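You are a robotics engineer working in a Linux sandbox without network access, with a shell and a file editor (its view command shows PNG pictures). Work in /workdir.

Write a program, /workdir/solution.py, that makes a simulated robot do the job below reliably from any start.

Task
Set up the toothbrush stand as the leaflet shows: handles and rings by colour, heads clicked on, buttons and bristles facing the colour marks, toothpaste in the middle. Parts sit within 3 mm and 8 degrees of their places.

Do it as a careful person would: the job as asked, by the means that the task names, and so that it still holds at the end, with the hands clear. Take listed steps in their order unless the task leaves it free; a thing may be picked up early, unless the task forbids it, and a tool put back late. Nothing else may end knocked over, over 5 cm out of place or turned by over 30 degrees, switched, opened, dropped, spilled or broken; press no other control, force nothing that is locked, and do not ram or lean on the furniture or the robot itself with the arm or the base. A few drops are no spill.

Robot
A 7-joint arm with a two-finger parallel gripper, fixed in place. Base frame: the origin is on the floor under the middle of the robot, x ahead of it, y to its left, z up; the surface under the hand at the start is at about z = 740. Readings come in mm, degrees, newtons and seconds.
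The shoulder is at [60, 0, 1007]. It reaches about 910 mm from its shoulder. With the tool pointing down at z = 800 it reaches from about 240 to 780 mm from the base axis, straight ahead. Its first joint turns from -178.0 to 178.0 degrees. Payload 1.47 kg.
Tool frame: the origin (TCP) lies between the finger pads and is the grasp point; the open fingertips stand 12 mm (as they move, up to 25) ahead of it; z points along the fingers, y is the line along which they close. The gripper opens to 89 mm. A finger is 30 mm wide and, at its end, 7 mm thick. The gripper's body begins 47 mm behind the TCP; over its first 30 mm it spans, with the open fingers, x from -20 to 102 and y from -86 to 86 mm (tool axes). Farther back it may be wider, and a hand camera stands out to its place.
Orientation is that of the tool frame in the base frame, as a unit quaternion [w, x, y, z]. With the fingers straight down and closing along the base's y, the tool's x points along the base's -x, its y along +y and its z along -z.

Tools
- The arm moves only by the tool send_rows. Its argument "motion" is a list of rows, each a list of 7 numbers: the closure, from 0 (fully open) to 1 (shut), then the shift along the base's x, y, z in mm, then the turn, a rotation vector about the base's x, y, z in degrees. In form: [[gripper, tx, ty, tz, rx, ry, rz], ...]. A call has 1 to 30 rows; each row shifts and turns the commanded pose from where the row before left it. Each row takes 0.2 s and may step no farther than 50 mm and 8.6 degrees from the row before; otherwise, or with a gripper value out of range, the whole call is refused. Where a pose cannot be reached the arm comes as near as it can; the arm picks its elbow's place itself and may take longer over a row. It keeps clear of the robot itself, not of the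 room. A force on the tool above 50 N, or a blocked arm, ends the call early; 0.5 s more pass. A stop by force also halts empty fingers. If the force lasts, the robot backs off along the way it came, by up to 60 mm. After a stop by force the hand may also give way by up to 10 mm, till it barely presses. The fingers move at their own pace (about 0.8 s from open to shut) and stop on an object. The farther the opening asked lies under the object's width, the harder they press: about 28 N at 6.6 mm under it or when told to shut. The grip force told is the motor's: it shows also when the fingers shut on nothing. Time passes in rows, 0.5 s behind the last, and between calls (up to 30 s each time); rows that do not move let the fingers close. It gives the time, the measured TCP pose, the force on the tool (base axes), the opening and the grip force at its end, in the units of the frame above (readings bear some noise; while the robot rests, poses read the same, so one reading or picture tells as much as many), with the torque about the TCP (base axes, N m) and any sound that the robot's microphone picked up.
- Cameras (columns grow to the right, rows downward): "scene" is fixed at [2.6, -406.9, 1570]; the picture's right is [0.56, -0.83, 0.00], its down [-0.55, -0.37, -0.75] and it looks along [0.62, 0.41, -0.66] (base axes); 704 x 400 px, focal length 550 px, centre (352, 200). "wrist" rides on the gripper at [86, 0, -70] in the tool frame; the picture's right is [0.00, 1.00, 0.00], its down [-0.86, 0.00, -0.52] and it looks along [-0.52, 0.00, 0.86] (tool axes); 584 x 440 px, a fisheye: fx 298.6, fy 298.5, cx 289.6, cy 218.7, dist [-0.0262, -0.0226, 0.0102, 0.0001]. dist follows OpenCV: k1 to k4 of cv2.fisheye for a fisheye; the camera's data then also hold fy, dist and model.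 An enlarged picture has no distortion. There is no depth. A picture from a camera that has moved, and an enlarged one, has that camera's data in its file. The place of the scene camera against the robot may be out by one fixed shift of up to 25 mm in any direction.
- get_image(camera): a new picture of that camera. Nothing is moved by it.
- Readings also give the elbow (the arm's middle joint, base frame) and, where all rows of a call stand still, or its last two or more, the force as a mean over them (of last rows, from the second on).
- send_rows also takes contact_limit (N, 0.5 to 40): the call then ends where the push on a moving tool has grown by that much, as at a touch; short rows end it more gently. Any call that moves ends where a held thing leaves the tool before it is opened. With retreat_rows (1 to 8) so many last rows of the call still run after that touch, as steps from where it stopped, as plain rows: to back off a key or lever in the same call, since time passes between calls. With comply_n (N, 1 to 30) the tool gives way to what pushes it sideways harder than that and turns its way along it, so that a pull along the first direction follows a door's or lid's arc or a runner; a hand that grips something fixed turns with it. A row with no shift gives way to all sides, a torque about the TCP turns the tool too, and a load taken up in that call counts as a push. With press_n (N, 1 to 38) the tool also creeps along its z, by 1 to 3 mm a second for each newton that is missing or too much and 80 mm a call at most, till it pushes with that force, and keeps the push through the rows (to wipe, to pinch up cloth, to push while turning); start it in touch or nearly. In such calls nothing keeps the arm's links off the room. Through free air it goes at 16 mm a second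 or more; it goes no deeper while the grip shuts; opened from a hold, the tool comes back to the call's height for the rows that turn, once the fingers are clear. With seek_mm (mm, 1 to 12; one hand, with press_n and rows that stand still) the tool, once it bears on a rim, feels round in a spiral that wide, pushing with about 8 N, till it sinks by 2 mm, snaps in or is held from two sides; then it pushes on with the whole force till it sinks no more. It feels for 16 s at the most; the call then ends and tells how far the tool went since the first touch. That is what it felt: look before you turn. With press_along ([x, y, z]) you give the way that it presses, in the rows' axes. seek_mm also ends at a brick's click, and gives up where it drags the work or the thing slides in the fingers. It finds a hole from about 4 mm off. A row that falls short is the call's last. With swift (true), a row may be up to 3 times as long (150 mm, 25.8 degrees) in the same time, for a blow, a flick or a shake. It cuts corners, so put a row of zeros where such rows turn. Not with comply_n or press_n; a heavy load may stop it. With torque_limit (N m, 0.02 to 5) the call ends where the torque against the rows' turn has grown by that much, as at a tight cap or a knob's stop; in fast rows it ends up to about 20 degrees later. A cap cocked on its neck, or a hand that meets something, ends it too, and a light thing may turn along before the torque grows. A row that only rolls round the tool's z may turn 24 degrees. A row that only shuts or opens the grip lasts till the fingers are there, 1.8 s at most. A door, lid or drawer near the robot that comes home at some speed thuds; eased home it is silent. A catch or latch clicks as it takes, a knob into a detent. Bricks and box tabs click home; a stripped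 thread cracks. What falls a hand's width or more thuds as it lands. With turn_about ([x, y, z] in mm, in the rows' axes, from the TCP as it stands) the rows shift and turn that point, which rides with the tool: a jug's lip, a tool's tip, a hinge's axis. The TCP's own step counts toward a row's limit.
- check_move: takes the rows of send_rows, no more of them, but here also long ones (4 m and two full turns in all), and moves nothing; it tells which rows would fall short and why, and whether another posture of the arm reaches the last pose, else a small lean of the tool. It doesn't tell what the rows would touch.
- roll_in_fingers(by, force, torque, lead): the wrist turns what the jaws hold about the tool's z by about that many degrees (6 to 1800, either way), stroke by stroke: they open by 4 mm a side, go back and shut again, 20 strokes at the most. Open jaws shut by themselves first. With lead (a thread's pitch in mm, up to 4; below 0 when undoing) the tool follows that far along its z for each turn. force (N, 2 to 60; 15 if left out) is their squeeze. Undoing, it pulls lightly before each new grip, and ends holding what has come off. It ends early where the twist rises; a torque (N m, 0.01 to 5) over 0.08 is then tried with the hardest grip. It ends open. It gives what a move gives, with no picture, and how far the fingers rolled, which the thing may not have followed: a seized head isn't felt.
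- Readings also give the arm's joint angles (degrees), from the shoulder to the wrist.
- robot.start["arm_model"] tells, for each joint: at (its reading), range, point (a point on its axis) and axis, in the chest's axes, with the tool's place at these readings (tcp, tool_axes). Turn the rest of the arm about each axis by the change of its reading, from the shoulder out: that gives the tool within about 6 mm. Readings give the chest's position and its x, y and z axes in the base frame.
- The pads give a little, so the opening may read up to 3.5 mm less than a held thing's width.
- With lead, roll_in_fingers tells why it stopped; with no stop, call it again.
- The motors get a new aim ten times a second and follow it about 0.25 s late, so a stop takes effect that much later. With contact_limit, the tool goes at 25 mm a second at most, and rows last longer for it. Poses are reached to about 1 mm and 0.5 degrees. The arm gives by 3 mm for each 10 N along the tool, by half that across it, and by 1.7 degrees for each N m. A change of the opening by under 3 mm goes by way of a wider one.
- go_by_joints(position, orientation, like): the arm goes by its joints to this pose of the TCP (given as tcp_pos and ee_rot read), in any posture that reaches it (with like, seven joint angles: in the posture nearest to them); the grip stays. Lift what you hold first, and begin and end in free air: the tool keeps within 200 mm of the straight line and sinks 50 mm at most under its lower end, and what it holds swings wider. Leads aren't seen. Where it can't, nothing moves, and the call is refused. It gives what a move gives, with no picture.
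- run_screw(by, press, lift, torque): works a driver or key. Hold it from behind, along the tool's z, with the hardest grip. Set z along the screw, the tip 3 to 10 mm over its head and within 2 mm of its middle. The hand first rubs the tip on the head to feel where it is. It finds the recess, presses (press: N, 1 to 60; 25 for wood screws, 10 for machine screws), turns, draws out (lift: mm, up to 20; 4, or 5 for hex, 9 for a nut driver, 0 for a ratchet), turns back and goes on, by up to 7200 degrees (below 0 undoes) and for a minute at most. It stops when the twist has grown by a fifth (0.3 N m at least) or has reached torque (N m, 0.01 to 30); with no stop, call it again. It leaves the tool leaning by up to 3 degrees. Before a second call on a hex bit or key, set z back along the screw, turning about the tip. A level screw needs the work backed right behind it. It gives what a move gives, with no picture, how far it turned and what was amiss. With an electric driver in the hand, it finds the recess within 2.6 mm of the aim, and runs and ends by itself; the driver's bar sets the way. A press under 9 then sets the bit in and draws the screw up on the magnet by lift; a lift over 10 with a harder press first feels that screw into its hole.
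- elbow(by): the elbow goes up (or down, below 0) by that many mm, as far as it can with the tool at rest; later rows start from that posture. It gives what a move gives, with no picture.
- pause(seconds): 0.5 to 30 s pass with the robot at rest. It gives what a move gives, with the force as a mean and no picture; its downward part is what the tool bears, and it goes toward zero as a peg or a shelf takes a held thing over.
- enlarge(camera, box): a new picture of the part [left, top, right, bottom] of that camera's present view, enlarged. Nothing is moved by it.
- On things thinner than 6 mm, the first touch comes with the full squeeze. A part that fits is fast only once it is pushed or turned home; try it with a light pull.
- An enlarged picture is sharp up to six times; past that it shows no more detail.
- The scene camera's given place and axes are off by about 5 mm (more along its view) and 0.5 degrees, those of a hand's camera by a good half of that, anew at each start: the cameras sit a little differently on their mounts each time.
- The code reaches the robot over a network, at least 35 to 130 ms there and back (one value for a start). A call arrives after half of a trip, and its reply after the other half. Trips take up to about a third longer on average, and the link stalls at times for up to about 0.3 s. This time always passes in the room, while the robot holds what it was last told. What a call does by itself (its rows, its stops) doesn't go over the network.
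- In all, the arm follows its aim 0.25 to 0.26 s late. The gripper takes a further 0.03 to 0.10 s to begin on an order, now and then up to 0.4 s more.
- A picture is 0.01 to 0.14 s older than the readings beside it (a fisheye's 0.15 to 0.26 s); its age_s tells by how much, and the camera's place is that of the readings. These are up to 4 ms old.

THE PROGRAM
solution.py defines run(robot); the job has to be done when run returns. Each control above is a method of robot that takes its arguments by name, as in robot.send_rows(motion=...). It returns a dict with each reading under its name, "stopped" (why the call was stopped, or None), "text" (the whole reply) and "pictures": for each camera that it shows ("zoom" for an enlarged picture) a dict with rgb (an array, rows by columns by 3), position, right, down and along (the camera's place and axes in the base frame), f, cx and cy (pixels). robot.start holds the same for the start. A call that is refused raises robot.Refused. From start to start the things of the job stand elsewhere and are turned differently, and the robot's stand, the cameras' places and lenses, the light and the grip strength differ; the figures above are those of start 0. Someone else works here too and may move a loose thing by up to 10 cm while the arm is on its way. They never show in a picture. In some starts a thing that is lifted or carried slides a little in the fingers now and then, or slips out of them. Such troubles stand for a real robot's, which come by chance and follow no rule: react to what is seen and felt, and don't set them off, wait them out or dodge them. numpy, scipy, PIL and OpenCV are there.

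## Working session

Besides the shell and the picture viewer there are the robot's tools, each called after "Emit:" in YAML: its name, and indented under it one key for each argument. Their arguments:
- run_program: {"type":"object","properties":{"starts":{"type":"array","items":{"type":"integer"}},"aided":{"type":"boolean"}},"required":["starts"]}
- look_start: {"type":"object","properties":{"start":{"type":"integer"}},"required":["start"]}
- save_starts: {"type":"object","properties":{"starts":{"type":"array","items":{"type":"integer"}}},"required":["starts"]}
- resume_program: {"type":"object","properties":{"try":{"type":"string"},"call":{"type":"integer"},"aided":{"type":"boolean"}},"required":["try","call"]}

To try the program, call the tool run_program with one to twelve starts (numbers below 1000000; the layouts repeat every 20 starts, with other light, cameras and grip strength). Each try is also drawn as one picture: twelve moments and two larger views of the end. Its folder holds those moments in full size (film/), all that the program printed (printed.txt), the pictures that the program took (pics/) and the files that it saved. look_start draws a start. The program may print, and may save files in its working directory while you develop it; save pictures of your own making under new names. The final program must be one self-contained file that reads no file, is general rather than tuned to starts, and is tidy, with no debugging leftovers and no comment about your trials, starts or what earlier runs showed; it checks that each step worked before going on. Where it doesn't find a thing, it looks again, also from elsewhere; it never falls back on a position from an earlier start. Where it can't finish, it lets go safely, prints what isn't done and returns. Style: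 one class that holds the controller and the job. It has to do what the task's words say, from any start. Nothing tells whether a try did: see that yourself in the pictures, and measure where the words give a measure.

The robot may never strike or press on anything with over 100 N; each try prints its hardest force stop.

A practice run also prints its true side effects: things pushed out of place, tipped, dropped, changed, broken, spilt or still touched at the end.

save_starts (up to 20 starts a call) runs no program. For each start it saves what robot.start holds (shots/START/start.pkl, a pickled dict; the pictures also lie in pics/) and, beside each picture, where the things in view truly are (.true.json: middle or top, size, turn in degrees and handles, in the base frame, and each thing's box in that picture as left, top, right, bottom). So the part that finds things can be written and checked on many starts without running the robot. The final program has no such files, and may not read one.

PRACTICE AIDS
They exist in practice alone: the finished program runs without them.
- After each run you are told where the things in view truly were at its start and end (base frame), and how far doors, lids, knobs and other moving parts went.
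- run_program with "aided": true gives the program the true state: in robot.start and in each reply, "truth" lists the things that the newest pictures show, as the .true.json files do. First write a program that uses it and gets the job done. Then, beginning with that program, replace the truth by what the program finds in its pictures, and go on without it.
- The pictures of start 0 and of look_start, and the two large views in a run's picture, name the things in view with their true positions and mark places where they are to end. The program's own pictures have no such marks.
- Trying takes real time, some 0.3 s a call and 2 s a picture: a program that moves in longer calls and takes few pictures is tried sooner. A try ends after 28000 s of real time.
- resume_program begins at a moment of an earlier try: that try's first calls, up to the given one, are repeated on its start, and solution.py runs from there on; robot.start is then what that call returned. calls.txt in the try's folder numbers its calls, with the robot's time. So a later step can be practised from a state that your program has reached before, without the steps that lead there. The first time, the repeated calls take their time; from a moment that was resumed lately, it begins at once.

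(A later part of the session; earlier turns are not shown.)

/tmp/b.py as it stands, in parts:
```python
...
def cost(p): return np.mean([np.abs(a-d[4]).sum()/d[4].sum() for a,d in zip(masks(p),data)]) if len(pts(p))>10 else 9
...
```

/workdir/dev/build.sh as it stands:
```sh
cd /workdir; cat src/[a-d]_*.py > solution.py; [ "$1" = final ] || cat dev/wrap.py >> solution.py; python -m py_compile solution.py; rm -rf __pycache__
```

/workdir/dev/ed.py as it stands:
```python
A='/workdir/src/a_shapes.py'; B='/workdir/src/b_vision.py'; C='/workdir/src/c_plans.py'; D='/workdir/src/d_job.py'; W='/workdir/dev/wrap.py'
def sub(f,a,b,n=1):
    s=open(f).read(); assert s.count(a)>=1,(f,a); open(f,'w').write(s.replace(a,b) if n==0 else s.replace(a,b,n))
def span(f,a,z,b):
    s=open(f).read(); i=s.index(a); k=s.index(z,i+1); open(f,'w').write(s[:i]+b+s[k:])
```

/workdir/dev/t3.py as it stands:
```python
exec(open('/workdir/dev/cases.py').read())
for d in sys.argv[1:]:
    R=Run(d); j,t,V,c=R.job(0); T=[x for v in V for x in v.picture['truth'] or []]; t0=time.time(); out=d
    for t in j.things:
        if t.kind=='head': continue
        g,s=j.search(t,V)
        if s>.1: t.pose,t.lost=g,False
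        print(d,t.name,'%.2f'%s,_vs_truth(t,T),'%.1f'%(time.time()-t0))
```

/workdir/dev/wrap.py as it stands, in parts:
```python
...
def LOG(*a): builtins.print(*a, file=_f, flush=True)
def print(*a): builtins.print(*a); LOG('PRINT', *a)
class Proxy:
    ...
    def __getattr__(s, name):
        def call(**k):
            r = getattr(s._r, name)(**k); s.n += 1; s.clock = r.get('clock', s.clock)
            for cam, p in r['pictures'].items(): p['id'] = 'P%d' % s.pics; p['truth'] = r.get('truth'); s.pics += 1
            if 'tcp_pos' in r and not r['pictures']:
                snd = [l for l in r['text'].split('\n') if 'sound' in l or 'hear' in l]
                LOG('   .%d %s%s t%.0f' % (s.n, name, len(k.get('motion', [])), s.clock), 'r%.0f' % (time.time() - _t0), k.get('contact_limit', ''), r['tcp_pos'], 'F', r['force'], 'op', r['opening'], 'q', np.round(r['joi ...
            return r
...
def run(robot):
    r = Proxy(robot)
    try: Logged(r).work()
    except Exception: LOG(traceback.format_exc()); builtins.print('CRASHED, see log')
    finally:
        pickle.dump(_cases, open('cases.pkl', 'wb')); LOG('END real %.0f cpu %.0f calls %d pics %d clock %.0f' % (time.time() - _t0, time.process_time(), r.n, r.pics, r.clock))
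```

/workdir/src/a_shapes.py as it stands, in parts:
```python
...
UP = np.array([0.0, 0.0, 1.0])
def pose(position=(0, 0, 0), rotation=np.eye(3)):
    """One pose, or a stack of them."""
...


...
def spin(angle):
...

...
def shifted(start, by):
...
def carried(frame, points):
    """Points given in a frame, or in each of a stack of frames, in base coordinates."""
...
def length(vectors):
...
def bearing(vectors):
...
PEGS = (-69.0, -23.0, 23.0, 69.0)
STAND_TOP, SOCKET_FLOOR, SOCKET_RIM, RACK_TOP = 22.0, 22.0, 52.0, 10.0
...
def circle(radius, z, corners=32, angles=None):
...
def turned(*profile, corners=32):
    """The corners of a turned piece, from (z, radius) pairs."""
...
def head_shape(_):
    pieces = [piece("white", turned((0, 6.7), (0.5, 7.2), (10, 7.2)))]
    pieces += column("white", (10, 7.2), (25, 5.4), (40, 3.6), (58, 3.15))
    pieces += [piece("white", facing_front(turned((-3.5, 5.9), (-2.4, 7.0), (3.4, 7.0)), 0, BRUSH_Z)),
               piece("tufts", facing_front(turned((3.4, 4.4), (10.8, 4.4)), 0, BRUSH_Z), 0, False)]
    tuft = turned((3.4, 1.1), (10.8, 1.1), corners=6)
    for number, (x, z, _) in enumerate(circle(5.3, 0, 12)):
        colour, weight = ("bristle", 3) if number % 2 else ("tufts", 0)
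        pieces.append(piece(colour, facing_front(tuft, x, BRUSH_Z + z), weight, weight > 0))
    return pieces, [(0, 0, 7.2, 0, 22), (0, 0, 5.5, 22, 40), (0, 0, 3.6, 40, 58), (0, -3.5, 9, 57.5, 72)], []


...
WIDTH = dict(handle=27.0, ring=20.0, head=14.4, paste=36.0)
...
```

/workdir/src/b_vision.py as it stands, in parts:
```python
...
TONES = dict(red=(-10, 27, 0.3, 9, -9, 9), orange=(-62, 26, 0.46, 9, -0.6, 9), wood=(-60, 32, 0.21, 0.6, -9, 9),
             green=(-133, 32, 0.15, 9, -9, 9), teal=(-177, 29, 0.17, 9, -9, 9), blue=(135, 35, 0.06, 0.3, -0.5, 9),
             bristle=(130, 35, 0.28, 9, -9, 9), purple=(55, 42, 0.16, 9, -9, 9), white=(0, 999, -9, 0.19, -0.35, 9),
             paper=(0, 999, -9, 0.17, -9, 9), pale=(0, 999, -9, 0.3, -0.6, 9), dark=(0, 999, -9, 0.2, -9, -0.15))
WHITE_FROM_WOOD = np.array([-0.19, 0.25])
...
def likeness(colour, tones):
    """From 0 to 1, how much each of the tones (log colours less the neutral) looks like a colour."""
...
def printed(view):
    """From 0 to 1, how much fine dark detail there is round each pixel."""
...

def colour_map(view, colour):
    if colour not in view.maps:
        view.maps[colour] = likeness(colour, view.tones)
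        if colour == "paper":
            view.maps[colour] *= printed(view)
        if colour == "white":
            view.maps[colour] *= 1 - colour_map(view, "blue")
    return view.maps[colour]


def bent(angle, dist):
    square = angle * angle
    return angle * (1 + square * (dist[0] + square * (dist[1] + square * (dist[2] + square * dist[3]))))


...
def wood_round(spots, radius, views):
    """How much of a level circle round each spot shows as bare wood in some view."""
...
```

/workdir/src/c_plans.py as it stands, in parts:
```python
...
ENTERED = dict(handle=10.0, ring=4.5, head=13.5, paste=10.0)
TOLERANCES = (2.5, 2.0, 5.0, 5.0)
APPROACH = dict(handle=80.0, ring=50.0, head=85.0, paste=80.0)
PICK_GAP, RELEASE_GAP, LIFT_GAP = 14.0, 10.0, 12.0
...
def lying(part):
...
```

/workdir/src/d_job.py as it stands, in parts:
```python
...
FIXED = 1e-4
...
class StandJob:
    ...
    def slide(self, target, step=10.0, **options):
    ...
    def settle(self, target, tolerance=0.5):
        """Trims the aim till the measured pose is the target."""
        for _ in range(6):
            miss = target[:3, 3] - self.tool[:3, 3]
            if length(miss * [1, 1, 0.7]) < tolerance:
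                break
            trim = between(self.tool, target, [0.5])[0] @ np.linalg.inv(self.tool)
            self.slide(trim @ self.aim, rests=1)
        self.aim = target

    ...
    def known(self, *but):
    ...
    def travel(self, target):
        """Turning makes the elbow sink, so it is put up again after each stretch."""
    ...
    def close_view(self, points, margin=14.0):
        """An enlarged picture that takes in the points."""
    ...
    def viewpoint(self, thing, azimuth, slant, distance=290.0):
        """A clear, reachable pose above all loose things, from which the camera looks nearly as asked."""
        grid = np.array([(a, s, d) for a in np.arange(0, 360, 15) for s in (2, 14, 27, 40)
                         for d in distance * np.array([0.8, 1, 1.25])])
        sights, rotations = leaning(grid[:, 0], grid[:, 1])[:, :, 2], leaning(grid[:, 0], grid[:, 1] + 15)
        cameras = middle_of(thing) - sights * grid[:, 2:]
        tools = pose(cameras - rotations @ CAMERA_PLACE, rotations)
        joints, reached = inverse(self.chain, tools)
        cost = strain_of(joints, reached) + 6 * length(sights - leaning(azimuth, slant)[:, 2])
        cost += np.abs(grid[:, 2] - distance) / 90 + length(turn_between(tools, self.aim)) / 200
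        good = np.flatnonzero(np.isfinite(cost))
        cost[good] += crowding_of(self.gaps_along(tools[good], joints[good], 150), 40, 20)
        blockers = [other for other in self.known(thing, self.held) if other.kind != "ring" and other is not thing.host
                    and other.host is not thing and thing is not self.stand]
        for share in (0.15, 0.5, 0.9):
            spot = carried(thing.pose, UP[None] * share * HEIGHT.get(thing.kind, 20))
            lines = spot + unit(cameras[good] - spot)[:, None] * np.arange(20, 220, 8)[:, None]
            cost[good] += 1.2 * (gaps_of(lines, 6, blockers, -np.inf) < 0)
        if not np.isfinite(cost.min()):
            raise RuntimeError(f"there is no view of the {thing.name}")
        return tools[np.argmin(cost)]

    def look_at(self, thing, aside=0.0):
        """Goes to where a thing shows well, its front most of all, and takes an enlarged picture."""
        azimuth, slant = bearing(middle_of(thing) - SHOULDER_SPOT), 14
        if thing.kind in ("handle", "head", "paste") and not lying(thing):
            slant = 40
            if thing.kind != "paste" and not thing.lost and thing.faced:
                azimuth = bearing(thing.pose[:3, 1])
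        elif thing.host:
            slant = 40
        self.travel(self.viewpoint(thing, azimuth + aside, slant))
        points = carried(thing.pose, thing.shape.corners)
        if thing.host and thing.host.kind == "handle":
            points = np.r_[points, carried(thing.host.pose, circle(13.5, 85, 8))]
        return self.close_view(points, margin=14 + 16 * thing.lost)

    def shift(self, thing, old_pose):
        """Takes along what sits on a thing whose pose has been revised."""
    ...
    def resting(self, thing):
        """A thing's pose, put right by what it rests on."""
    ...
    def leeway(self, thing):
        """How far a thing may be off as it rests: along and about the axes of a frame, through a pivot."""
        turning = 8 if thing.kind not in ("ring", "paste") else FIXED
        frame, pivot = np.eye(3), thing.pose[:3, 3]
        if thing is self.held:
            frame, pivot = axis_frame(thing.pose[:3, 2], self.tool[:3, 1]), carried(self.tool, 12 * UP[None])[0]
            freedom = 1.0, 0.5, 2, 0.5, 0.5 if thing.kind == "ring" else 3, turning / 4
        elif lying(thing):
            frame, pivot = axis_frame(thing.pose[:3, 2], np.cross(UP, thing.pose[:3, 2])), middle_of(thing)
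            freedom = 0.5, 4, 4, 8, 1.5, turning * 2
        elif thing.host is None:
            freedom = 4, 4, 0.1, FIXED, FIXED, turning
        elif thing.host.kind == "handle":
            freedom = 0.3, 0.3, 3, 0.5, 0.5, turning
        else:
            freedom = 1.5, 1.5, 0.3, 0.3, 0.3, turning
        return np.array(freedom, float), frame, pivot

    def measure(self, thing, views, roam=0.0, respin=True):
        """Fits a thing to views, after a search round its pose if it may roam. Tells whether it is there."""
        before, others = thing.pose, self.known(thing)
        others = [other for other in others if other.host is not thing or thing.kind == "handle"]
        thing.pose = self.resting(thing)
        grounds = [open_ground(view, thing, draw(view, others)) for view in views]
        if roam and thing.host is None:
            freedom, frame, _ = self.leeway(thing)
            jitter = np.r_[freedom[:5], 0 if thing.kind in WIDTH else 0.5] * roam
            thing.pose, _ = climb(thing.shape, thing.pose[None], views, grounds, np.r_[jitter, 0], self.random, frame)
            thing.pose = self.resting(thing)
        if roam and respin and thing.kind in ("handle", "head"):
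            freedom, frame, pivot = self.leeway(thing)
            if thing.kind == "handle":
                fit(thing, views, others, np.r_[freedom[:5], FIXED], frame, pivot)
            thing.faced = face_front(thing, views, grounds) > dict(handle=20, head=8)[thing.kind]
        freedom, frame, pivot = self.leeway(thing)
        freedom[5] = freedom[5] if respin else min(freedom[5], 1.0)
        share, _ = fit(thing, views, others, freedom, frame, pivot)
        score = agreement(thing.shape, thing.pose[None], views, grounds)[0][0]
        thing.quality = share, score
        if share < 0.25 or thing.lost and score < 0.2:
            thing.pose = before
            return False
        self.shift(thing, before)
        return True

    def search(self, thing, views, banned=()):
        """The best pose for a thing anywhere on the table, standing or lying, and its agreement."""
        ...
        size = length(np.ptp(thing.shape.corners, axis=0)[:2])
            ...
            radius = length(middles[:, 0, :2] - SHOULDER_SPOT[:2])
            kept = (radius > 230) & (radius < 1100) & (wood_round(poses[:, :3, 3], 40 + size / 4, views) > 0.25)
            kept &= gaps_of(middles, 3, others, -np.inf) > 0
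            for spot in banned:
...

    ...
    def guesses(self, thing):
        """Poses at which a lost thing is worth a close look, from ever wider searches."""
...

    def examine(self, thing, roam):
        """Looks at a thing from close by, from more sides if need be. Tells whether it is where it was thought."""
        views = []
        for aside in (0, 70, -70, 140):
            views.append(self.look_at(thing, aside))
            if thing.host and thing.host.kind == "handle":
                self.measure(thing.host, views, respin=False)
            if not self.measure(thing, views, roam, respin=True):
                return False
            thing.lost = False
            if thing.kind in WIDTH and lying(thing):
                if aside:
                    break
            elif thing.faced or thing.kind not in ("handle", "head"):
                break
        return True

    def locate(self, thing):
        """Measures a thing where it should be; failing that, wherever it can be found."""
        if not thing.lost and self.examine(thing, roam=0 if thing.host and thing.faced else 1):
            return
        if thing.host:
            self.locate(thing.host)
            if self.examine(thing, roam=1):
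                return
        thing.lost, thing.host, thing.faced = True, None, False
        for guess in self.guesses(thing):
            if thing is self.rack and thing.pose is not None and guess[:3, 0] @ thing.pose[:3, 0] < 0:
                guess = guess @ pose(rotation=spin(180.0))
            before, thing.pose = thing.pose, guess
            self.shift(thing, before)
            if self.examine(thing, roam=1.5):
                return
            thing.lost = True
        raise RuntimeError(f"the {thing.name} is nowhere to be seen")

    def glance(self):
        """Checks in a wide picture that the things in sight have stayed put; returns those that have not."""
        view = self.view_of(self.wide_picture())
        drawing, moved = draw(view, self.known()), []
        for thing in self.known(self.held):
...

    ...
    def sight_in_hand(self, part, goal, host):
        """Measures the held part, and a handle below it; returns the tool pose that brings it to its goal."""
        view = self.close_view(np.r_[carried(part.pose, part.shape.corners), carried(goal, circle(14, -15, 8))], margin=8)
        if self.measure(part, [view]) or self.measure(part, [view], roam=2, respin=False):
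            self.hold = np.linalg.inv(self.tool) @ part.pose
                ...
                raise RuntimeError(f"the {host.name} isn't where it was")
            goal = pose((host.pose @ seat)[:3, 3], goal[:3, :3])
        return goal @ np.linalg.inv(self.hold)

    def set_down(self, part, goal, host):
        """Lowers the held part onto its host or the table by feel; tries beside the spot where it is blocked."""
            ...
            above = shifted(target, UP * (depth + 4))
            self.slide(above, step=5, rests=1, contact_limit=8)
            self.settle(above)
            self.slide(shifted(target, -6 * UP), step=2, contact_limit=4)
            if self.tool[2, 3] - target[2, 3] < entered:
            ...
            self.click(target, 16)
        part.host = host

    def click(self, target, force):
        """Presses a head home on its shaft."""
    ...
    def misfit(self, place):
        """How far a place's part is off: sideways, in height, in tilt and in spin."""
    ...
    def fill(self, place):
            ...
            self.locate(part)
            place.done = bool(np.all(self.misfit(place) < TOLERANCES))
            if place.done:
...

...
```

```bash
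cd /workdir; export OMP_NUM_THREADS=1 OPENBLAS_NUM_THREADS=1; cat > /tmp/e1.py <<'EOF'
exec(open('/workdir/dev/ed.py').read())
span(B,'def colour_map(view, colour):','def bent(','''def without_glare(view):
    """A view's tones, scaled so that the wood nearby has its usual saturation; glare washes both out alike."""
    small = view.tones[::8, ::8]
    saturation = length(small[..., :2])
    warm = ((np.abs(bearing(small) - TONES["wood"][0]) < 30) & (saturation > 0.14) & (saturation < 0.45)).astype(float)
    usual = length(WHITE_FROM_WOOD)
    local = cv2.GaussianBlur(warm * (saturation - usual), (0, 0), 9) / (cv2.GaussianBlur(warm, (0, 0), 9) + 0.02)
    scale = cv2.resize(usual / np.clip(usual + local, 0.2, 0.36), view.tones.shape[1::-1])
    return view.tones * np.stack([scale, scale, np.ones_like(scale)], axis=-1)


def colour_map(view, colour):
    if colour not in view.maps:
        view.maps[colour] = likeness(colour, without_glare(view) if colour == "orange" else view.tones)
        if colour == "paper":
            view.maps[colour] *= printed(view)
        if colour == "white":
            view.maps[colour] *= 1 - colour_map(view, "blue")
    return view.maps[colour]


''')
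sub(B,'bristle=(130, 35, 0.28, 9, -9, 9)','bristle=(145, 42, 0.24, 9, -9, 9)')
sub(A,'turned((-3.5, 5.9), (-2.4, 7.0), (3.4, 7.0))','turned((-3.5, 5.7), (-2.4, 6.75), (3.4, 6.75))')
EOF
python /tmp/e1.py; cat dev/common.py; python dev/t3.py 013_start0 013_start25
```

```text
import pickle,glob,time,sys,os
sys.path.insert(0,'/workdir/dev')
for _f in sorted(glob.glob('/workdir/src/[a-d]_*.py')): exec(compile(open(_f).read(),_f,'exec'))
from mont import mont
np.set_printoptions(precision=2,suppress=True,linewidth=170)
def qR(q): return Rotation.from_quat([q[1],q[2],q[3],q[0]]).as_matrix()
def oldview(p,neutral,mount=np.zeros(6)):
    v=new_view(p,neutral,pose(p['tcp'],qR(p['rot'])),p['opening']); aim_view(v,mount); return v
def overlay(v,things,others=()):
    im=v.picture['rgb'][...,::-1].copy()
    for t in things:
        pts,n,c=outline(v,t,[o for o in others if o is not t])
        for u in project(v,pts): cv2.circle(im,tuple(np.round(u*16).astype(int)),14,(0,255,255) if t.kind!='stand' else (255,255,0),-1,cv2.LINE_AA,4)
    return im
def wire(v,things):
    im=v.picture['rgb'][...,::-1].copy(); num,dr=draw(v,things)
    own=np.array([id(o)%9973+1 for o,*_ in dr]+[0])[num].astype(np.float32)
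    im[cv2.morphologyEx(own,cv2.MORPH_GRADIENT,np.ones((2,2)))>0]=(0,255,255); return im
013_start0 leaflet 0.46 err [-3.13 -4.92  0.  ] yaw -0 tilt 0/0 3.6
013_start0 stand 0.51 err [-3.22 -0.73 -0.  ] yaw 1 tilt 0/0 7.9
013_start0 red handle 0.81 err [-1.78 -0.7  -0.3 ] yaw -138 tilt 0/0 10.7
013_start0 teal handle 0.76 err [-4.43 -2.04 -0.3 ] yaw -20 tilt 0/0 13.0
013_start0 purple handle 0.77 err [-1.44 -0.54 -0.3 ] yaw -35 tilt 0/0 14.6
013_start0 orange handle 0.74 err [-4.8  -2.99 -0.3 ] yaw 4 tilt 0/0 17.3
013_start0 paste 0.77 err [-4.62  1.29  0.  ] yaw 0 tilt 0/0 19.1
013_start0 rack 0.72 err [-5.34 -1.01 -6.  ] yaw -178 tilt 0/0 21.8
013_start0 red ring 0.78 err [-3.71  0.88  0.5 ] yaw 0 tilt 0/0 23.7
013_start0 teal ring 0.61 err [-3.96 -0.93  0.5 ] yaw 0 tilt 0/0 25.9
013_start0 purple ring 0.73 err [-4.83  0.57  0.5 ] yaw 0 tilt 0/0 27.9
013_start0 orange ring 0.58 err [-1.95 -2.48  0.5 ] yaw 0 tilt 0/0 29.8
013_start25 leaflet 0.37 err [ -0.47 -10.05   0.  ] yaw 2 tilt 0/0 3.1
013_start25 stand 0.52 err [ 0.62 -1.68  0.  ] yaw -2 tilt 0/0 7.5
013_start25 red handle 0.67 err [ 0.64 -0.94 -0.3 ] yaw -14 tilt 0/0 10.2
013_start25 teal handle 0.65 err [-0.12 -0.67 -0.3 ] yaw -74 tilt 0/0 12.1
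013_start25 purple handle 0.63 err [ 3.88  1.12 -0.3 ] yaw -116 tilt 0/0 14.8
013_start25 orange handle 0.75 err [ 2.72  1.6  -0.3 ] yaw -101 tilt 0/0 17.3
013_start25 paste 0.64 err [2.68 1.21 0.  ] yaw 0 tilt 0/0 19.2
013_start25 rack 0.62 err [ 2.51 -1.05 -6.  ] yaw 3 tilt 0/0 21.9
013_start25 red ring 0.38 err [-0.26 -2.52  0.5 ] yaw 0 tilt 0/0 23.7
013_start25 teal ring 0.24 err [ 2.86 -1.05  0.5 ] yaw 0 tilt 0/0 26.0
013_start25 purple ring 0.43 err [ 0.52 -2.64  0.5 ] yaw 0 tilt 0/0 27.7
013_start25 orange ring 0.22 err [ 1.75 -2.45  0.5 ] yaw 0 tilt 0/0 29.7
```

```bash
cd /workdir; export OMP_NUM_THREADS=1 OPENBLAS_NUM_THREADS=1; cat > /tmp/e2.py <<'EOF'
exec(open('/workdir/dev/ed.py').read())
sub(D,'''            if length(miss * [1, 1, 0.7]) < tolerance:
                break
''','''            if length(miss * [1, 1, 0.7]) < tolerance or length(self.reading["force"]) > 4:
                break
''')
sub(D,'''        if not np.isfinite(cost.min()):
            raise RuntimeError(f"there is no view of the {thing.name}")
        return tools[np.argmin(cost)]
''','''        return tools[np.argmin(cost)] if np.isfinite(cost.min()) else None
''')
sub(D,'''from which the camera looks nearly as asked."""''','''from which the camera looks nearly as asked, or None."""''')
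sub(D,'''        self.travel(self.viewpoint(thing, azimuth + aside, slant))
        points''','''        target = self.viewpoint(thing, azimuth + aside, slant)
        if target is None:
            return None
        self.travel(target)
        points''')
sub(D,'freedom = 0.3, 0.3, 3, 0.5, 0.5, turning','freedom = (0.7, 0.7, 1.5, 0.5, 0.5, FIXED) if thing.kind == "ring" else (0.3, 0.3, 3, 0.5, 0.5, turning)')
sub(D,'if share < 0.25 or thing.lost and score < 0.2:','if share < least and score < 0.45 or thing.lost and score < 0.2:')
sub(D,'def measure(self, thing, views, roam=0.0, respin=True):','def measure(self, thing, views, roam=0.0, respin=True, least=0.25):')
sub(D,'''            kept = (radius > 230) & (radius < 1100) & (wood_round(poses[:, :3, 3], 40 + size / 4, views) > 0.25)
''','''            kept = (radius > 230) & (radius < 930 + size / 2)
            kept &= wood_round(poses[:, :3, 3], 40 + size / 4, views) > (0.5 if thing.kind == "head" else 0.25)
''')
span(D,'    def examine(self','    def glance(','''    def examine(self, thing, roam):
        """Looks at a thing from close by, from more sides if need be. Tells whether it is where it was thought."""
        views = []
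        for aside in (0, 70, -70, 140):
            views.append(self.look_at(thing, aside))
            if views[-1] is None:
                return False
            if thing.host and thing.host.kind == "handle":
                self.measure(thing.host, views, respin=False)
            if not self.measure(thing, views, roam):
                return False
            if thing.kind in WIDTH and lying(thing):
                if aside and (thing.faced or thing.kind != "head"):
                    break
            elif thing.faced or thing.kind not in ("handle", "head"):
                break
        thing.lost = thing.lost and thing.kind == "head" and not thing.faced
        return not thing.lost

    def seats_near(self, part):
        """The vacant seats into which a part may have dropped from where it last was, as (host, seat)."""
        seats = [(place.host, place.seat) for place in self.places if place.kind == part.kind]
        seats += [(self.rack, [x, 0, RACK_TOP]) for x in PEGS if part.kind == "head"]
        for host, seat in seats:
            spot = (host.pose @ pose(seat))[:3, 3]
            taken = any(other.kind == part.kind and length(other.pose[:3, 3] - spot) < 9 for other in self.known(part))
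            if not host.lost and not taken and length(spot[:2] - part.pose[:2, 3]) < 15:
                yield host, seat

    def locate(self, thing):
        """Measures a thing where it should be; failing that, wherever it can be found."""
        if not thing.lost and self.examine(thing, roam=0 if thing.host and thing.faced else 1):
            return
        if thing.host:
            self.locate(thing.host)
            if self.examine(thing, roam=1):
                return
        elif thing.lost and thing.pose is not None:
            for thing.host, thing.seat in list(self.seats_near(thing)):
                thing.pose = self.resting(thing)
                if self.examine(thing, roam=1):
                    return
        thing.lost, thing.host, thing.faced = True, None, False
        for guess in self.guesses(thing):
            if thing is self.rack and thing.pose is not None and guess[:3, 0] @ thing.pose[:3, 0] < 0:
                guess = guess @ pose(rotation=spin(180.0))
            before, thing.pose = thing.pose, guess
            self.shift(thing, before)
            if self.examine(thing, roam=1.5):
                return
        raise RuntimeError(f"the {thing.name} is nowhere to be seen")

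''')
sub(D,'if self.measure(part, [view]) or self.measure(part, [view], roam=2, respin=False):','if self.measure(part, [view]) or self.measure(part, [view], roam=2, respin=False, least=0.45):')
sub(D,'''            self.slide(above, step=5, rests=1, contact_limit=8)
            self.settle(above)
''','''            if self.slide(above, step=5, rests=1, contact_limit=4):
                self.slide(shifted(self.aim, UP * LIFT_GAP), step=5, rests=2)
                continue
            self.settle(above)
''')
sub(D,'''        part.host = host

    def click''','''        part.host, part.seat = host, (np.linalg.inv(host.pose) @ goal)[:3, 3] if host else None

    def click''')
sub(D,'''            goal = pose((host.pose @ seat)[:3, 3], goal[:3, :3])
        return goal @ np.linalg.inv(self.hold)''','''        return pose((host.pose @ pose(seat))[:3, 3] if host else goal[:3, 3], goal[:3, :3]) @ np.linalg.inv(self.hold)''')
EOF
python /tmp/e2.py; grep -n "def sight_in_hand" -A45 src/d_job.py
```

```text
536:    def sight_in_hand(self, part, goal, host):
537-        """Measures the held part, and a handle below it; returns the tool pose that brings it to its goal."""
538-        view = self.close_view(np.r_[carried(part.pose, part.shape.corners), carried(goal, circle(14, -15, 8))], margin=8)
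539-        if self.measure(part, [view]) or self.measure(part, [view], roam=2, respin=False, least=0.45):
540-            self.hold = np.linalg.inv(self.tool) @ part.pose
541-        if host and host.kind == "handle":
542-            seat = np.linalg.inv(host.pose) @ goal
543-            if not self.measure(host, [view], respin=False):
544-                raise RuntimeError(f"the {host.name} isn't where it was")
545-        return pose((host.pose @ pose(seat))[:3, 3] if host else goal[:3, 3], goal[:3, :3]) @ np.linalg.inv(self.hold)
546-
547-    def set_down(self, part, goal, host):
548-        """Lowers the held part onto its host or the table by feel; tries beside the spot where it is blocked."""
549-        depth, entered = self.depth_in(part, host), ENTERED[part.kind] if host else 8
550-        self.travel(shifted(goal @ np.linalg.inv(self.hold), UP * (depth + LIFT_GAP)))
551-        nudge = np.zeros(3)
552-        for attempt in range(7):
553-            target = shifted(self.sight_in_hand(part, goal, host), nudge)
554-            above = shifted(target, UP * (depth + 4))
555-            if self.slide(above, step=5, rests=1, contact_limit=4):
556-                self.slide(shifted(self.aim, UP * LIFT_GAP), step=5, rests=2)
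557-                continue
558-            self.settle(above)
559-            self.slide(shifted(target, -6 * UP), step=2, contact_limit=4)
560-            if self.tool[2, 3] - target[2, 3] < entered:
561-                break
562-            nudge = spin(140.0 * attempt) @ [1.2 + 0.25 * attempt, 0, 0]
563-            self.slide(shifted(target, UP * (depth + LIFT_GAP)), step=5, rests=2)
564-        else:
565-            raise RuntimeError(f"the {part.name} won't go in")
566-        if part.kind == "head" and host:
567-            self.click(target, 16)
568-        part.host, part.seat = host, (np.linalg.inv(host.pose) @ goal)[:3, 3] if host else None
569-
570-    def click(self, target, force):
571-        """Presses a head home on its shaft."""
572-        for limit in (force, force + 8):
573-            self.slide(shifted(self.aim, UP * (target[2, 3] - 12 - self.aim[2, 3])), step=1, contact_limit=limit)
574-            if self.tool[2, 3] - target[2, 3] < 1.5:
575-                break
576-
577-    def let_go(self, part):
578-        self.held = None
579-        self.open_to(WIDTH[part.kind] + RELEASE_GAP)
580-        self.slide(drawn_back(self.aim, APPROACH[part.kind]), step=8)
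581-
```

```bash
cd /workdir; export OMP_NUM_THREADS=1 OPENBLAS_NUM_THREADS=1; cat > /tmp/e3.py <<'EOF'
exec(open('/workdir/dev/ed.py').read())
span(D,'    def sight_in_hand(','    def set_down(','''    def sight_in_hand(self, part, goal, host):
        """Measures the held part, and a handle below it; returns the goal as it then stands."""
        view = self.close_view(np.r_[carried(part.pose, part.shape.corners), carried(goal, circle(14, -15, 8))], margin=8)
        if self.measure(part, [view]) or self.measure(part, [view], roam=2, respin=False, least=0.45):
            self.hold = np.linalg.inv(self.tool) @ part.pose
        if not host or host.kind != "handle":
            return goal
        seat = np.linalg.inv(host.pose) @ goal
        if not self.measure(host, [view], respin=False):
            raise RuntimeError(f"the {host.name} isn't where it was")
        return pose((host.pose @ seat)[:3, 3], goal[:3, :3])

''')
sub(D,'''            target = shifted(self.sight_in_hand(part, goal, host), nudge)
''','''            goal = self.sight_in_hand(part, goal, host)
            target = shifted(goal @ np.linalg.inv(self.hold), nudge)
''')
sub(D,'''            for thing.host, thing.seat in list(self.seats_near(thing)):
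''','''            for host, seat in list(self.seats_near(thing)):
                thing.host, thing.seat = host, seat
''')
sub(W,"def print(*a): builtins.print(*a); LOG('PRINT', *a)","""class Abort(Exception): pass
_n = [0]; BUDGET = 5
def print(*a):
    builtins.print(*a); LOG('PRINT', *a); _n[0] += 1
    if _n[0] > BUDGET: raise Abort()""")
sub(W,"s.n += 1; s.clock","s.n += 1\n            if s.n > 1150: raise Abort()\n            s.clock")
sub(W,"    except Exception: LOG(","    except Abort: builtins.print('ABORTED')\n    except Exception: LOG(")
EOF
python /tmp/e3.py; python dev/ev.py 013_start0,013_start25 head,ring 3 2>&1 | cut -c1-150
```

```text
rt0 91 purple ring table far  ok q 0.94 0.75  err [-0.63  0.77  0.16] yaw 0 tilt 0/0 0.3s
rt0 93 purple ring table near  ok q 0.85 0.74  err [-0.9   0.63  0.16] yaw 0 tilt 0/0 0.2s
rt0 95 purple ring held near  ok q 0.51 0.43  err [-1.14  1.17 -1.73] yaw 0 tilt 1/1 0.2s
rt0 99 purple ring handle far  ok q 0.82 0.67  err [-1.3   0.3   1.88] yaw 0 tilt 0/0 0.2s
rt0 101 purple ring handle near  ok q 0.85 0.69  err [-0.69  0.42 -0.58] yaw 0 tilt 0/0 0.2s
rt0 103 teal ring table far  ok q 0.95 0.73  err [-1.22  0.9   0.16] yaw 0 tilt 0/0 0.4s
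rt0 105 teal ring table near  ok q 0.59 0.63  err [-1.27  0.64  0.16] yaw 0 tilt 0/0 0.3s
rt0 107 teal ring held near  ok q 0.36 0.34  err [-1.81  0.28 -2.48] yaw 0 tilt 0/2 0.3s
rt0 110 teal ring held near  ok q 0.39 0.28  err [-2.51 -0.76 -5.4 ] yaw 0 tilt 0/20 0.3s
rt0 115 red ring table far  ok q 0.77 0.78  err [-0.61  1.28  0.16] yaw 0 tilt 0/0 0.4s
rt0 117 red ring table near  ok q 0.91 0.70  err [-0.26  0.92  0.16] yaw 0 tilt 0/0 0.2s
rt0 126 red ring handle far  ok q 0.85 0.73  err [-0.87  0.01  1.94] yaw 0 tilt 0/0 0.3s
rt0 132 purple ring handle far  ok q 0.81 0.69  err [-1.53  0.43  2.05] yaw 0 tilt 0/0 0.3s
rt0 134 purple ring handle near  ok q 0.84 0.72  err [-0.67  0.57 -0.87] yaw 0 tilt 0/0 0.3s
rt0 141 orange ring table far lost ok q 0.87 0.77  err [-0.92  0.78  0.16] yaw 0 tilt 0/0 0.5s
rt0 148 purple ring handle near  ok q 0.86 0.71  err [-0.64  0.39 -0.76] yaw 0 tilt 0/0 0.3s
rt0 166 head rack far  ok q 0.77 0.36 faced err [-0.67  1.38 -0.54] yaw 0 tilt 0/0 0.6s
rt0 170 head rack far  ok q 0.77 0.40 faced err [-0.42  1.36 -0.93] yaw 0 tilt 0/0 0.4s
rt0 173 head table far lost ok q 0.26 0.40  err [145.19   9.05 -10.61] yaw 79 tilt 0/0 0.6s
rt0 175 head table far  ok q 0.40 0.46  err [156.03  55.51 -10.61] yaw 81 tilt 0/0 1.2s
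rt0 177 head table far  FAIL q 0.16 0.33  err [162.79  55.96 -10.64] yaw 81 tilt 0/0 1.8s
rt0 180 head rack far  ok q 0.78 0.40 faced err [-0.52  1.36 -0.93] yaw 0 tilt 0/0 0.5s
rt0 187 head table far lost FAIL q 0.03 0.16  err [284.29  44.19 -10.61] yaw -149 tilt 0/0 0.5s
rt0 190 head table far lost FAIL q 0.06 -0.68  err [337.38  61.63 -10.61] yaw 153 tilt 0/0 0.6s
rt0 465 orange ring table far lost FAIL q 0.14 0.07  err [0.79 8.23 5.66] yaw 0 tilt 90/0 0.4s
rt0 487 orange ring table far lost ok q 0.85 0.76  err [-0.8   0.6   0.16] yaw 0 tilt 0/0 0.4s
t25 76 purple ring table far  ok q 0.94 0.74  err [-1.31  1.16  0.33] yaw 0 tilt 0/0 0.4s
t25 78 purple ring table near  ok q 0.82 0.71  err [-1.76  0.8   0.33] yaw 0 tilt 0/0 0.2s
t25 80 purple ring held near  ok q 0.55 0.46  err [-1.48  0.42 -0.41] yaw 0 tilt 1/1 0.3s
t25 84 purple ring handle far  ok q 0.83 0.69  err [-2.18 -0.18  2.34] yaw 0 tilt 1/0 0.3s
t25 86 purple ring handle near  ok q 0.87 0.72  err [-1.42  0.28 -0.39] yaw 0 tilt 1/0 0.3s
t25 88 purple ring held near  ok q 0.59 0.57  err [-1.98 -0.37 -3.28] yaw 0 tilt 1/2 0.3s
t25 92 purple ring handle far  ok q 0.88 0.67  err [-1.8   1.04  1.57] yaw 0 tilt 1/0 0.3s
t25 94 purple ring handle near  ok q 0.87 0.72  err [-0.95  0.86  0.11] yaw 0 tilt 0/0 0.3s
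t25 96 red ring table far  ok q 0.86 0.74  err [-1.1   0.97  0.33] yaw 0 tilt 0/0 0.5s
t25 98 red ring table near  ok q 0.90 0.63  err [-1.59  0.89  0.33] yaw 0 tilt 0/0 0.2s
t25 100 red ring held near  ok q 0.78 0.63  err [-1.09  0.85 -0.8 ] yaw 0 tilt 1/1 0.3s
t25 104 red ring handle far  ok q 0.86 0.67  err [-1.1   0.21  1.65] yaw 0 tilt 0/0 0.3s
t25 106 red ring handle near  ok q 0.86 0.70  err [-0.75  0.24 -0.54] yaw 0 tilt 0/0 0.3s
t25 122 teal ring table far  ok q 0.96 0.71  err [-0.52  0.36  0.33] yaw 0 tilt 0/0 0.5s
t25 124 teal ring table near  ok q 0.59 0.66  err [-0.92  0.08  0.33] yaw 0 tilt 0/0 0.3s
t25 172 head rack far  ok q 0.64 0.27 faced err [-0.34  0.82 -0.35] yaw 0 tilt 0/0 0.6s
t25 176 head rack far  ok q 0.52 0.29  err [-0.43  1.02 -0.42] yaw 0 tilt 0/0 0.6s
t25 179 head table far lost FAIL q 0.00 -0.24  err [-119.37   54.94  -39.75] yaw 117 tilt 88/0 0.7s
t25 182 head rack far  ok q 0.49 0.14  err [-0.94  0.65 -0.4 ] yaw 1 tilt 0/0 0.6s
t25 189 head table far lost FAIL q 0.00 -0.72  err [-120.45   54.98  -39.82] yaw 112 tilt 88/0 0.7s
t25 192 head table far lost FAIL q 0.00 0.17  err [-332.02   51.8   -39.81] yaw 102 tilt 88/0 0.7s
t25 236 head table far  FAIL q 0.19 0.27  err [ -90.25 -330.51  -39.53] yaw 20 tilt 92/0 1.2s
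t25 376 orange ring table far lost ok q 0.94 0.66  err [-0.94  0.48  0.33] yaw 0 tilt 0/0 0.5s
t25 395 orange ring table far lost ok q 0.94 0.72  err [-1.09  0.25  0.33] yaw 0 tilt 0/0 0.5s
t25 478 orange ring table far lost ok q 0.93 0.69  err [-0.71  0.43  0.33] yaw 0 tilt 0/0 0.4s
```

```bash
cd /workdir; cat > /tmp/e4.py <<'EOF'
exec(open('/workdir/dev/ed.py').read())
sub(C,'TOLERANCES = (2.5, 2.0, 5.0, 5.0)\n','''# What a seated part may be seen to be off by: sideways, in height, in tilt and in spin.
TOLERANCES = dict(handle=(2.5, 2.5, 5, 5), ring=(2.5, 4, 5, 5), head=(2.5, 2.5, 5, 5), paste=(2.5, 2.5, 5, 5))
''')
sub(D,'self.misfit(place) < TOLERANCES)','self.misfit(place) < TOLERANCES[place.kind])',0)
EOF
python /tmp/e4.py; sh dev/build.sh
```

```text
(no output)
```

Emit:
run_program:
  starts: [0,1,2,3,4,5]
  aided: true

```text
start 0: the program ran to its end; ended at 703 s after 356 calls; force stops 3, the hardest at 65 N; side effects: ut ring teal is still touched; ut head1 is still touched; picture: runs/014_start0/film.png
truly, at the start (base frame, mm): toothbrush stand middle [666.0, 187.0, 766.0], turned -29.0 degrees; toothpaste dispenser middle [602.0, -242.0, 811.0], turned 50.0 degrees; red toothbrush handle middle [739.0, 458.0, 824.0], turned -73.0 degrees; red ring middle [538.0, -133.0, 744.0], turned 160.0 degrees; teal toothbrush handle middle [575.0, 412.0, 824.0], turned -91.0 degrees; teal ring middle [565.0, 38.0, 744.0], turned 109.0 degrees; purple toothbrush handle middle [606.0, 495.0, 824.0], turned -146.0 degrees; purple ring middle [606.0, -98.0, 744.0], turned 86.0 degrees; orange toothbrush handle middle [638.0, 369.0, 824.0], turned -89.0 degrees; orange ring middle [455.0, 88.0, 744.0], turned 97.0 degrees; brush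 head middle [717.0, 9.0, 786.0], turned -78.0 degrees; brush head middle [727.0, -36.0, 786.0], turned -78.0 degrees; brush head middle [737.0, -81.0, 786.0], turned -78.0 degrees; brush head middle [747.0, -125.0, 786.0], turned -78.0 degrees
truly, at the end (base frame, mm): toothbrush stand middle [666.0, 187.0, 766.0], turned -29.0 degrees; toothpaste dispenser middle [602.0, -242.0, 811.0], turned 50.0 degrees; red toothbrush handle middle [554.0, 248.0, 846.0], turned -27.0 degrees; red ring middle [554.0, 249.0, 906.0], turned 157.0 degrees; teal toothbrush handle middle [610.0, 220.0, 846.0], turned -26.0 degrees; teal ring middle [611.0, 221.0, 907.0], turned 106.0 degrees; purple toothbrush handle middle [725.0, 155.0, 846.0], turned -27.0 degrees; purple ring middle [725.0, 156.0, 906.0], turned 93.0 degrees; orange toothbrush handle middle [419.0, -108.0, 752.0], turned 161.0 degrees; orange ring middle [393.0, -163.0, 750.0], turned -22.0 degrees; brush head middle [378.0, -201.0, 750.0], turned -180.0 degrees; brush head middle [608.0, 220.0, 948.0], turned -32.0 degrees; brush head middle [737.0, -80.0, 786.0], turned -78.0 degrees; brush head middle [747.0, -125.0, 786.0], turned -78.0 degrees; brush head rack middle [734.0, -57.0, 751.0], turned -78.0 degrees
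Setback: the arm fell short of its aim.
Setback: the arm was stopped on its way.
Setback: the arm was stopped on its way.
Setback: the arm was stopped on its way.
Setback: the head is no longer where it was.
Setback: the arm fell short of its aim.
ABORTED

start 1: the program ran to its end; ended at 892 s after 472 calls; force stops 3, the hardest at 69 N; side effects: none; picture: runs/014_start1/film.png
truly, at the start (base frame, mm): toothbrush stand middle [739.0, 102.0, 766.0], turned -73.0 degrees; toothpaste dispenser middle [811.0, -263.0, 811.0], turned 148.0 degrees; red toothbrush handle middle [694.0, 489.0, 824.0], turned -49.0 degrees; red ring middle [446.0, -139.0, 744.0], turned -121.0 degrees; teal toothbrush handle middle [592.0, 276.0, 824.0], turned -97.0 degrees; teal ring middle [495.0, 27.0, 744.0], turned -66.0 degrees; purple toothbrush handle middle [704.0, 418.0, 824.0], turned -149.0 degrees; purple ring middle [437.0, -85.0, 744.0], turned -171.0 degrees; orange toothbrush handle middle [648.0, 315.0, 824.0], turned -56.0 degrees; orange ring middle [615.0, 56.0, 744.0], turned -41.0 degrees; brush head middle [661.0, -142.0, 786.0], turned -99.0 degrees; brush head middle [653.0, -187.0, 786.0], turned -99.0 degrees; brush head middle [646.0, -233.0, 786.0], turned -99.0 degrees; brush head middle [639.0, -278.0, 786.0], turned -99.0 degrees; brush head rack middle [651.0, -210.0, 751.0], turned -99.0 degrees
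truly, at the end (base frame, mm): toothbrush stand middle [739.0, 102.0, 766.0], turned -73.0 degrees; toothpaste dispenser middle [811.0, -263.0, 811.0], turned 148.0 degrees; red toothbrush handle middle [702.0, 225.0, 846.0], turned -72.0 degrees; red ring middle [702.0, 225.0, 906.0], turned -116.0 degrees; teal toothbrush handle middle [719.0, 165.0, 846.0], turned -72.0 degrees; teal ring middle [719.0, 165.0, 906.0], turned -68.0 degrees; purple toothbrush handle middle [758.0, 40.0, 846.0], turned -72.0 degrees; purple ring middle [758.0, 40.0, 906.0], turned -178.0 degrees; orange toothbrush handle middle [423.0, -230.0, 752.0], turned 149.0 degrees; orange ring middle [459.0, -182.0, 750.0], turned 145.0 degrees; brush head middle [485.0, -149.0, 749.0], turned 153.0 degrees; brush head middle [653.0, -188.0, 786.0], turned -99.0 degrees; brush head middle [646.0, -233.0, 786.0], turned -99.0 degrees; brush head middle [639.0, -279.0, 786.0], turned -99.0 degrees; brush head rack middle [651.0, -211.0, 751.0], turned -99.0 degrees
Setback: the arm fell short of its aim.
Setback: the arm was stopped on its way.
Setback: the arm was stopped on its way.
Setback: the arm was stopped on its way.
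Setback: the head is no longer where it was.
Setback: the head is nowhere to be seen.
ABORTED

start 2: the program ran to its end; ended at 631 s after 337 calls; force stops 3, the hardest at 74 N; side effects: ut head0 is still touched; picture: runs/014_start2/film.png
truly, at the start (base frame, mm): toothbrush stand middle [602.0, 97.0, 766.0], turned -2.0 degrees; toothpaste dispenser middle [534.0, -37.0, 811.0], turned 151.0 degrees; red toothbrush handle middle [499.0, 344.0, 824.0], turned -73.0 degrees; red ring middle [592.0, -248.0, 744.0], turned 87.0 degrees; teal toothbrush handle middle [484.0, 207.0, 824.0], turned -111.0 degrees; teal ring middle [465.0, -15.0, 744.0], turned 41.0 degrees; purple toothbrush handle middle [612.0, 386.0, 824.0], turned -104.0 degrees; purple ring middle [409.0, -78.0, 744.0], turned -103.0 degrees; orange toothbrush handle middle [808.0, 155.0, 824.0], turned -107.0 degrees; orange ring middle [607.0, -59.0, 744.0], turned -168.0 degrees; brush head middle [695.0, -192.0, 786.0], turned -61.0 degrees; brush head middle [717.0, -233.0, 786.0], turned -61.0 degrees; brush head middle [739.0, -273.0, 786.0], turned -61.0 degrees; brush head middle [761.0, -313.0, 786.0], turned -61.0 degrees
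truly, at the end (base frame, mm): toothbrush stand middle [602.0, 97.0, 766.0], turned -2.0 degrees; toothpaste dispenser middle [534.0, -37.0, 811.0], turned 151.0 degrees; red toothbrush handle middle [473.0, 103.0, 846.0], turned -1.0 degrees; red ring middle [473.0, 102.0, 906.0], turned 103.0 degrees; teal toothbrush handle middle [536.0, 100.0, 846.0], turned -3.0 degrees; teal ring middle [537.0, 100.0, 906.0], turned 33.0 degrees; purple toothbrush handle middle [667.0, 96.0, 846.0], turned -2.0 degrees; purple ring middle [667.0, 96.0, 906.0], turned -111.0 degrees; orange toothbrush handle middle [445.0, 56.0, 982.0], turned 109.0 degrees; orange ring middle [441.0, 50.0, 1043.0], turned -95.0 degrees; brush head middle [441.0, 46.0, 1084.0], turned 112.0 degrees; brush head middle [716.0, -233.0, 786.0], turned -61.0 degrees; brush head middle [739.0, -273.0, 786.0], turned -61.0 degrees; brush head middle [761.0, -313.0, 786.0], turned -61.0 degrees
Setback: the teal ring is no longer where it was.
Setback: the arm fell short of its aim.
Setback: the arm was stopped on its way.
Setback: the arm was stopped on its way.
Setback: the arm was stopped on its way.
Setback: the head is no longer where it was.
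ABORTED

start 3: the program ran to its end; ended at 834 s after 418 calls; force stops 3, the hardest at 56 N; side effects: none; picture: runs/014_start3/film.png
truly, at the start (base frame, mm): toothbrush stand middle [744.0, 28.0, 766.0], turned -153.0 degrees; toothpaste dispenser middle [731.0, -140.0, 811.0], turned -158.0 degrees; red toothbrush handle middle [578.0, 261.0, 824.0], turned -64.0 degrees; red ring middle [477.0, -345.0, 744.0], turned -149.0 degrees; teal toothbrush handle middle [500.0, 143.0, 824.0], turned -101.0 degrees; teal ring middle [621.0, -201.0, 744.0], turned -100.0 degrees; purple toothbrush handle middle [579.0, 187.0, 824.0], turned -133.0 degrees; purple ring middle [551.0, -219.0, 744.0], turned 61.0 degrees; orange toothbrush handle middle [701.0, 222.0, 824.0], turned -85.0 degrees; orange ring middle [526.0, -163.0, 744.0], turned -52.0 degrees; brush head middle [653.0, -261.0, 786.0], turned -107.0 degrees; brush head middle [639.0, -305.0, 786.0], turned -107.0 degrees; brush head middle [626.0, -349.0, 786.0], turned -107.0 degrees; brush head middle [612.0, -393.0, 786.0], turned -107.0 degrees
truly, at the end (base frame, mm): toothbrush stand middle [744.0, 28.0, 766.0], turned -153.0 degrees; toothpaste dispenser middle [731.0, -140.0, 811.0], turned -158.0 degrees; red toothbrush handle middle [380.0, 0.0, 752.0], turned -20.0 degrees; red ring middle [359.0, -57.0, 751.0], turned -20.0 degrees; teal toothbrush handle middle [803.0, 59.0, 846.0], turned -153.0 degrees; teal ring middle [804.0, 59.0, 906.0], turned -34.0 degrees; purple toothbrush handle middle [686.0, -1.0, 846.0], turned -152.0 degrees; purple ring middle [687.0, -1.0, 906.0], turned 62.0 degrees; orange toothbrush handle middle [631.0, -30.0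, 846.0], turned -153.0 degrees; orange ring middle [632.0, -30.0, 906.0], turned -57.0 degrees; brush head middle [653.0, -260.0, 786.0], turned -108.0 degrees; brush head middle [639.0, -304.0, 786.0], turned -107.0 degrees; brush head middle [625.0, -348.0, 786.0], turned -107.0 degrees; brush head middle [345.0, -96.0, 750.0], turned -20.0 degrees
Setback: the arm fell short of its aim.
Setback: the arm was stopped on its way.
Setback: the arm was stopped on its way.
Setback: the arm was stopped on its way.
Setback: the head is no longer where it was.
Setback: the head is nowhere to be seen.
ABORTED

start 4: the program ran to its end; ended at 632 s after 333 calls; force stops 0; side effects: ut head0 is still touched; picture: runs/014_start4/film.png
truly, at the start (base frame, mm): toothbrush stand middle [651.0, -54.0, 766.0], turned -18.0 degrees; toothpaste dispenser middle [537.0, -211.0, 811.0], turned 137.0 degrees; red toothbrush handle middle [723.0, 113.0, 824.0], turned -56.0 degrees; red ring middle [484.0, -422.0, 744.0], turned -101.0 degrees; teal toothbrush handle middle [524.0, 94.0, 824.0], turned -129.0 degrees; teal ring middle [735.0, -318.0, 744.0], turned 69.0 degrees; purple toothbrush handle middle [846.0, 195.0, 824.0], turned -139.0 degrees; purple ring middle [432.0, -316.0, 744.0], turned -26.0 degrees; orange toothbrush handle middle [712.0, 177.0, 824.0], turned -58.0 degrees; orange ring middle [602.0, -237.0, 744.0], turned 91.0 degrees; brush head middle [618.0, -330.0, 786.0], turned -86.0 degrees; brush head middle [621.0, -376.0, 786.0], turned -86.0 degrees; brush head middle [623.0, -422.0, 786.0], turned -86.0 degrees; brush head middle [626.0, -468.0, 786.0], turned -86.0 degrees
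truly, at the end (base frame, mm): toothbrush stand middle [651.0, -54.0, 766.0], turned -18.0 degrees; toothpaste dispenser middle [537.0, -211.0, 811.0], turned 137.0 degrees; red toothbrush handle middle [529.0, -14.0, 846.0], turned -19.0 degrees; red ring middle [530.0, -15.0, 906.0], turned -77.0 degrees; teal toothbrush handle middle [589.0, -34.0, 846.0], turned -18.0 degrees; teal ring middle [589.0, -34.0, 906.0], turned 80.0 degrees; purple toothbrush handle middle [719.0, 278.0, 752.0], turned -34.0 degrees; purple ring middle [432.0, -316.0, 744.0], turned -26.0 degrees; orange toothbrush handle middle [774.0, -94.0, 846.0], turned -19.0 degrees; orange ring middle [775.0, -94.0, 907.0], turned -161.0 degrees; brush head middle [774.0, -95.0, 947.0], turned -28.0 degrees; brush head middle [621.0, -376.0, 786.0], turned -87.0 degrees; brush head middle [624.0, -422.0, 786.0], turned -87.0 degrees; brush head middle [626.0, -468.0, 786.0], turned -87.0 degrees; leaflet middle [880.0, -448.0, 873.0], turned -92.0 degrees; brush head rack middle [624.0, -399.0, 751.0], turned -87.0 degrees
Setback: the purple handle slipped out of the fingers.
Setback: the purple handle can't be gripped where it is.
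Setback: the purple handle can't be gripped where it is.
Setback: the purple handle can't be gripped where it is.
Setback: the teal ring slipped out of the fingers.
Setback: the arm fell short of its aim.
ABORTED

start 5: the program ran to its end; ended at 618 s after 327 calls; force stops 3, the hardest at 72 N; side effects: none; picture: runs/014_start5/film.png
truly, at the start (base frame, mm): toothbrush stand middle [742.0, 113.0, 766.0], turned -77.0 degrees; toothpaste dispenser middle [530.0, -127.0, 811.0], turned -123.0 degrees; red toothbrush handle middle [580.0, 403.0, 824.0], turned -47.0 degrees; red ring middle [509.0, -248.0, 744.0], turned 8.0 degrees; teal toothbrush handle middle [478.0, 260.0, 824.0], turned -99.0 degrees; teal ring middle [480.0, 29.0, 744.0], turned 12.0 degrees; purple toothbrush handle middle [597.0, 346.0, 824.0], turned -114.0 degrees; purple ring middle [447.0, -110.0, 744.0], turned 58.0 degrees; orange toothbrush handle middle [664.0, 327.0, 824.0], turned -106.0 degrees; orange ring middle [552.0, 67.0, 744.0], turned -83.0 degrees; brush head middle [773.0, -147.0, 786.0], turned -115.0 degrees; brush head middle [753.0, -189.0, 786.0], turned -115.0 degrees; brush head middle [734.0, -230.0, 786.0], turned -115.0 degrees; brush head middle [714.0, -272.0, 786.0], turned -115.0 degrees
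truly, at the end (base frame, mm): toothbrush stand middle [742.0, 113.0, 766.0], turned -77.0 degrees; toothpaste dispenser middle [530.0, -127.0, 811.0], turned -123.0 degrees; red toothbrush handle middle [712.0, 237.0, 846.0], turned -77.0 degrees; red ring middle [712.0, 237.0, 906.0], turned 12.0 degrees; teal toothbrush handle middle [726.0, 178.0, 846.0], turned -76.0 degrees; teal ring middle [727.0, 178.0, 906.0], turned -16.0 degrees; purple toothbrush handle middle [757.0, 50.0, 846.0], turned -76.0 degrees; purple ring middle [757.0, 50.0, 906.0], turned 56.0 degrees; orange toothbrush handle middle [546.0, -62.0, 752.0], turned 42.0 degrees; orange ring middle [587.0, -107.0, 751.0], turned 42.0 degrees; brush head middle [614.0, -138.0, 750.0], turned 42.0 degrees; brush head middle [754.0, -189.0, 786.0], turned -115.0 degrees; brush head middle [734.0, -231.0, 786.0], turned -115.0 degrees; brush head middle [714.0, -272.0, 786.0], turned -115.0 degrees
Setback: the arm fell short of its aim.
Setback: the arm was stopped on its way.
Setback: the arm was stopped on its way.
Setback: the arm was stopped on its way.
Setback: the head is no longer where it was.
Setback: there is no clear way.
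ABORTED
```

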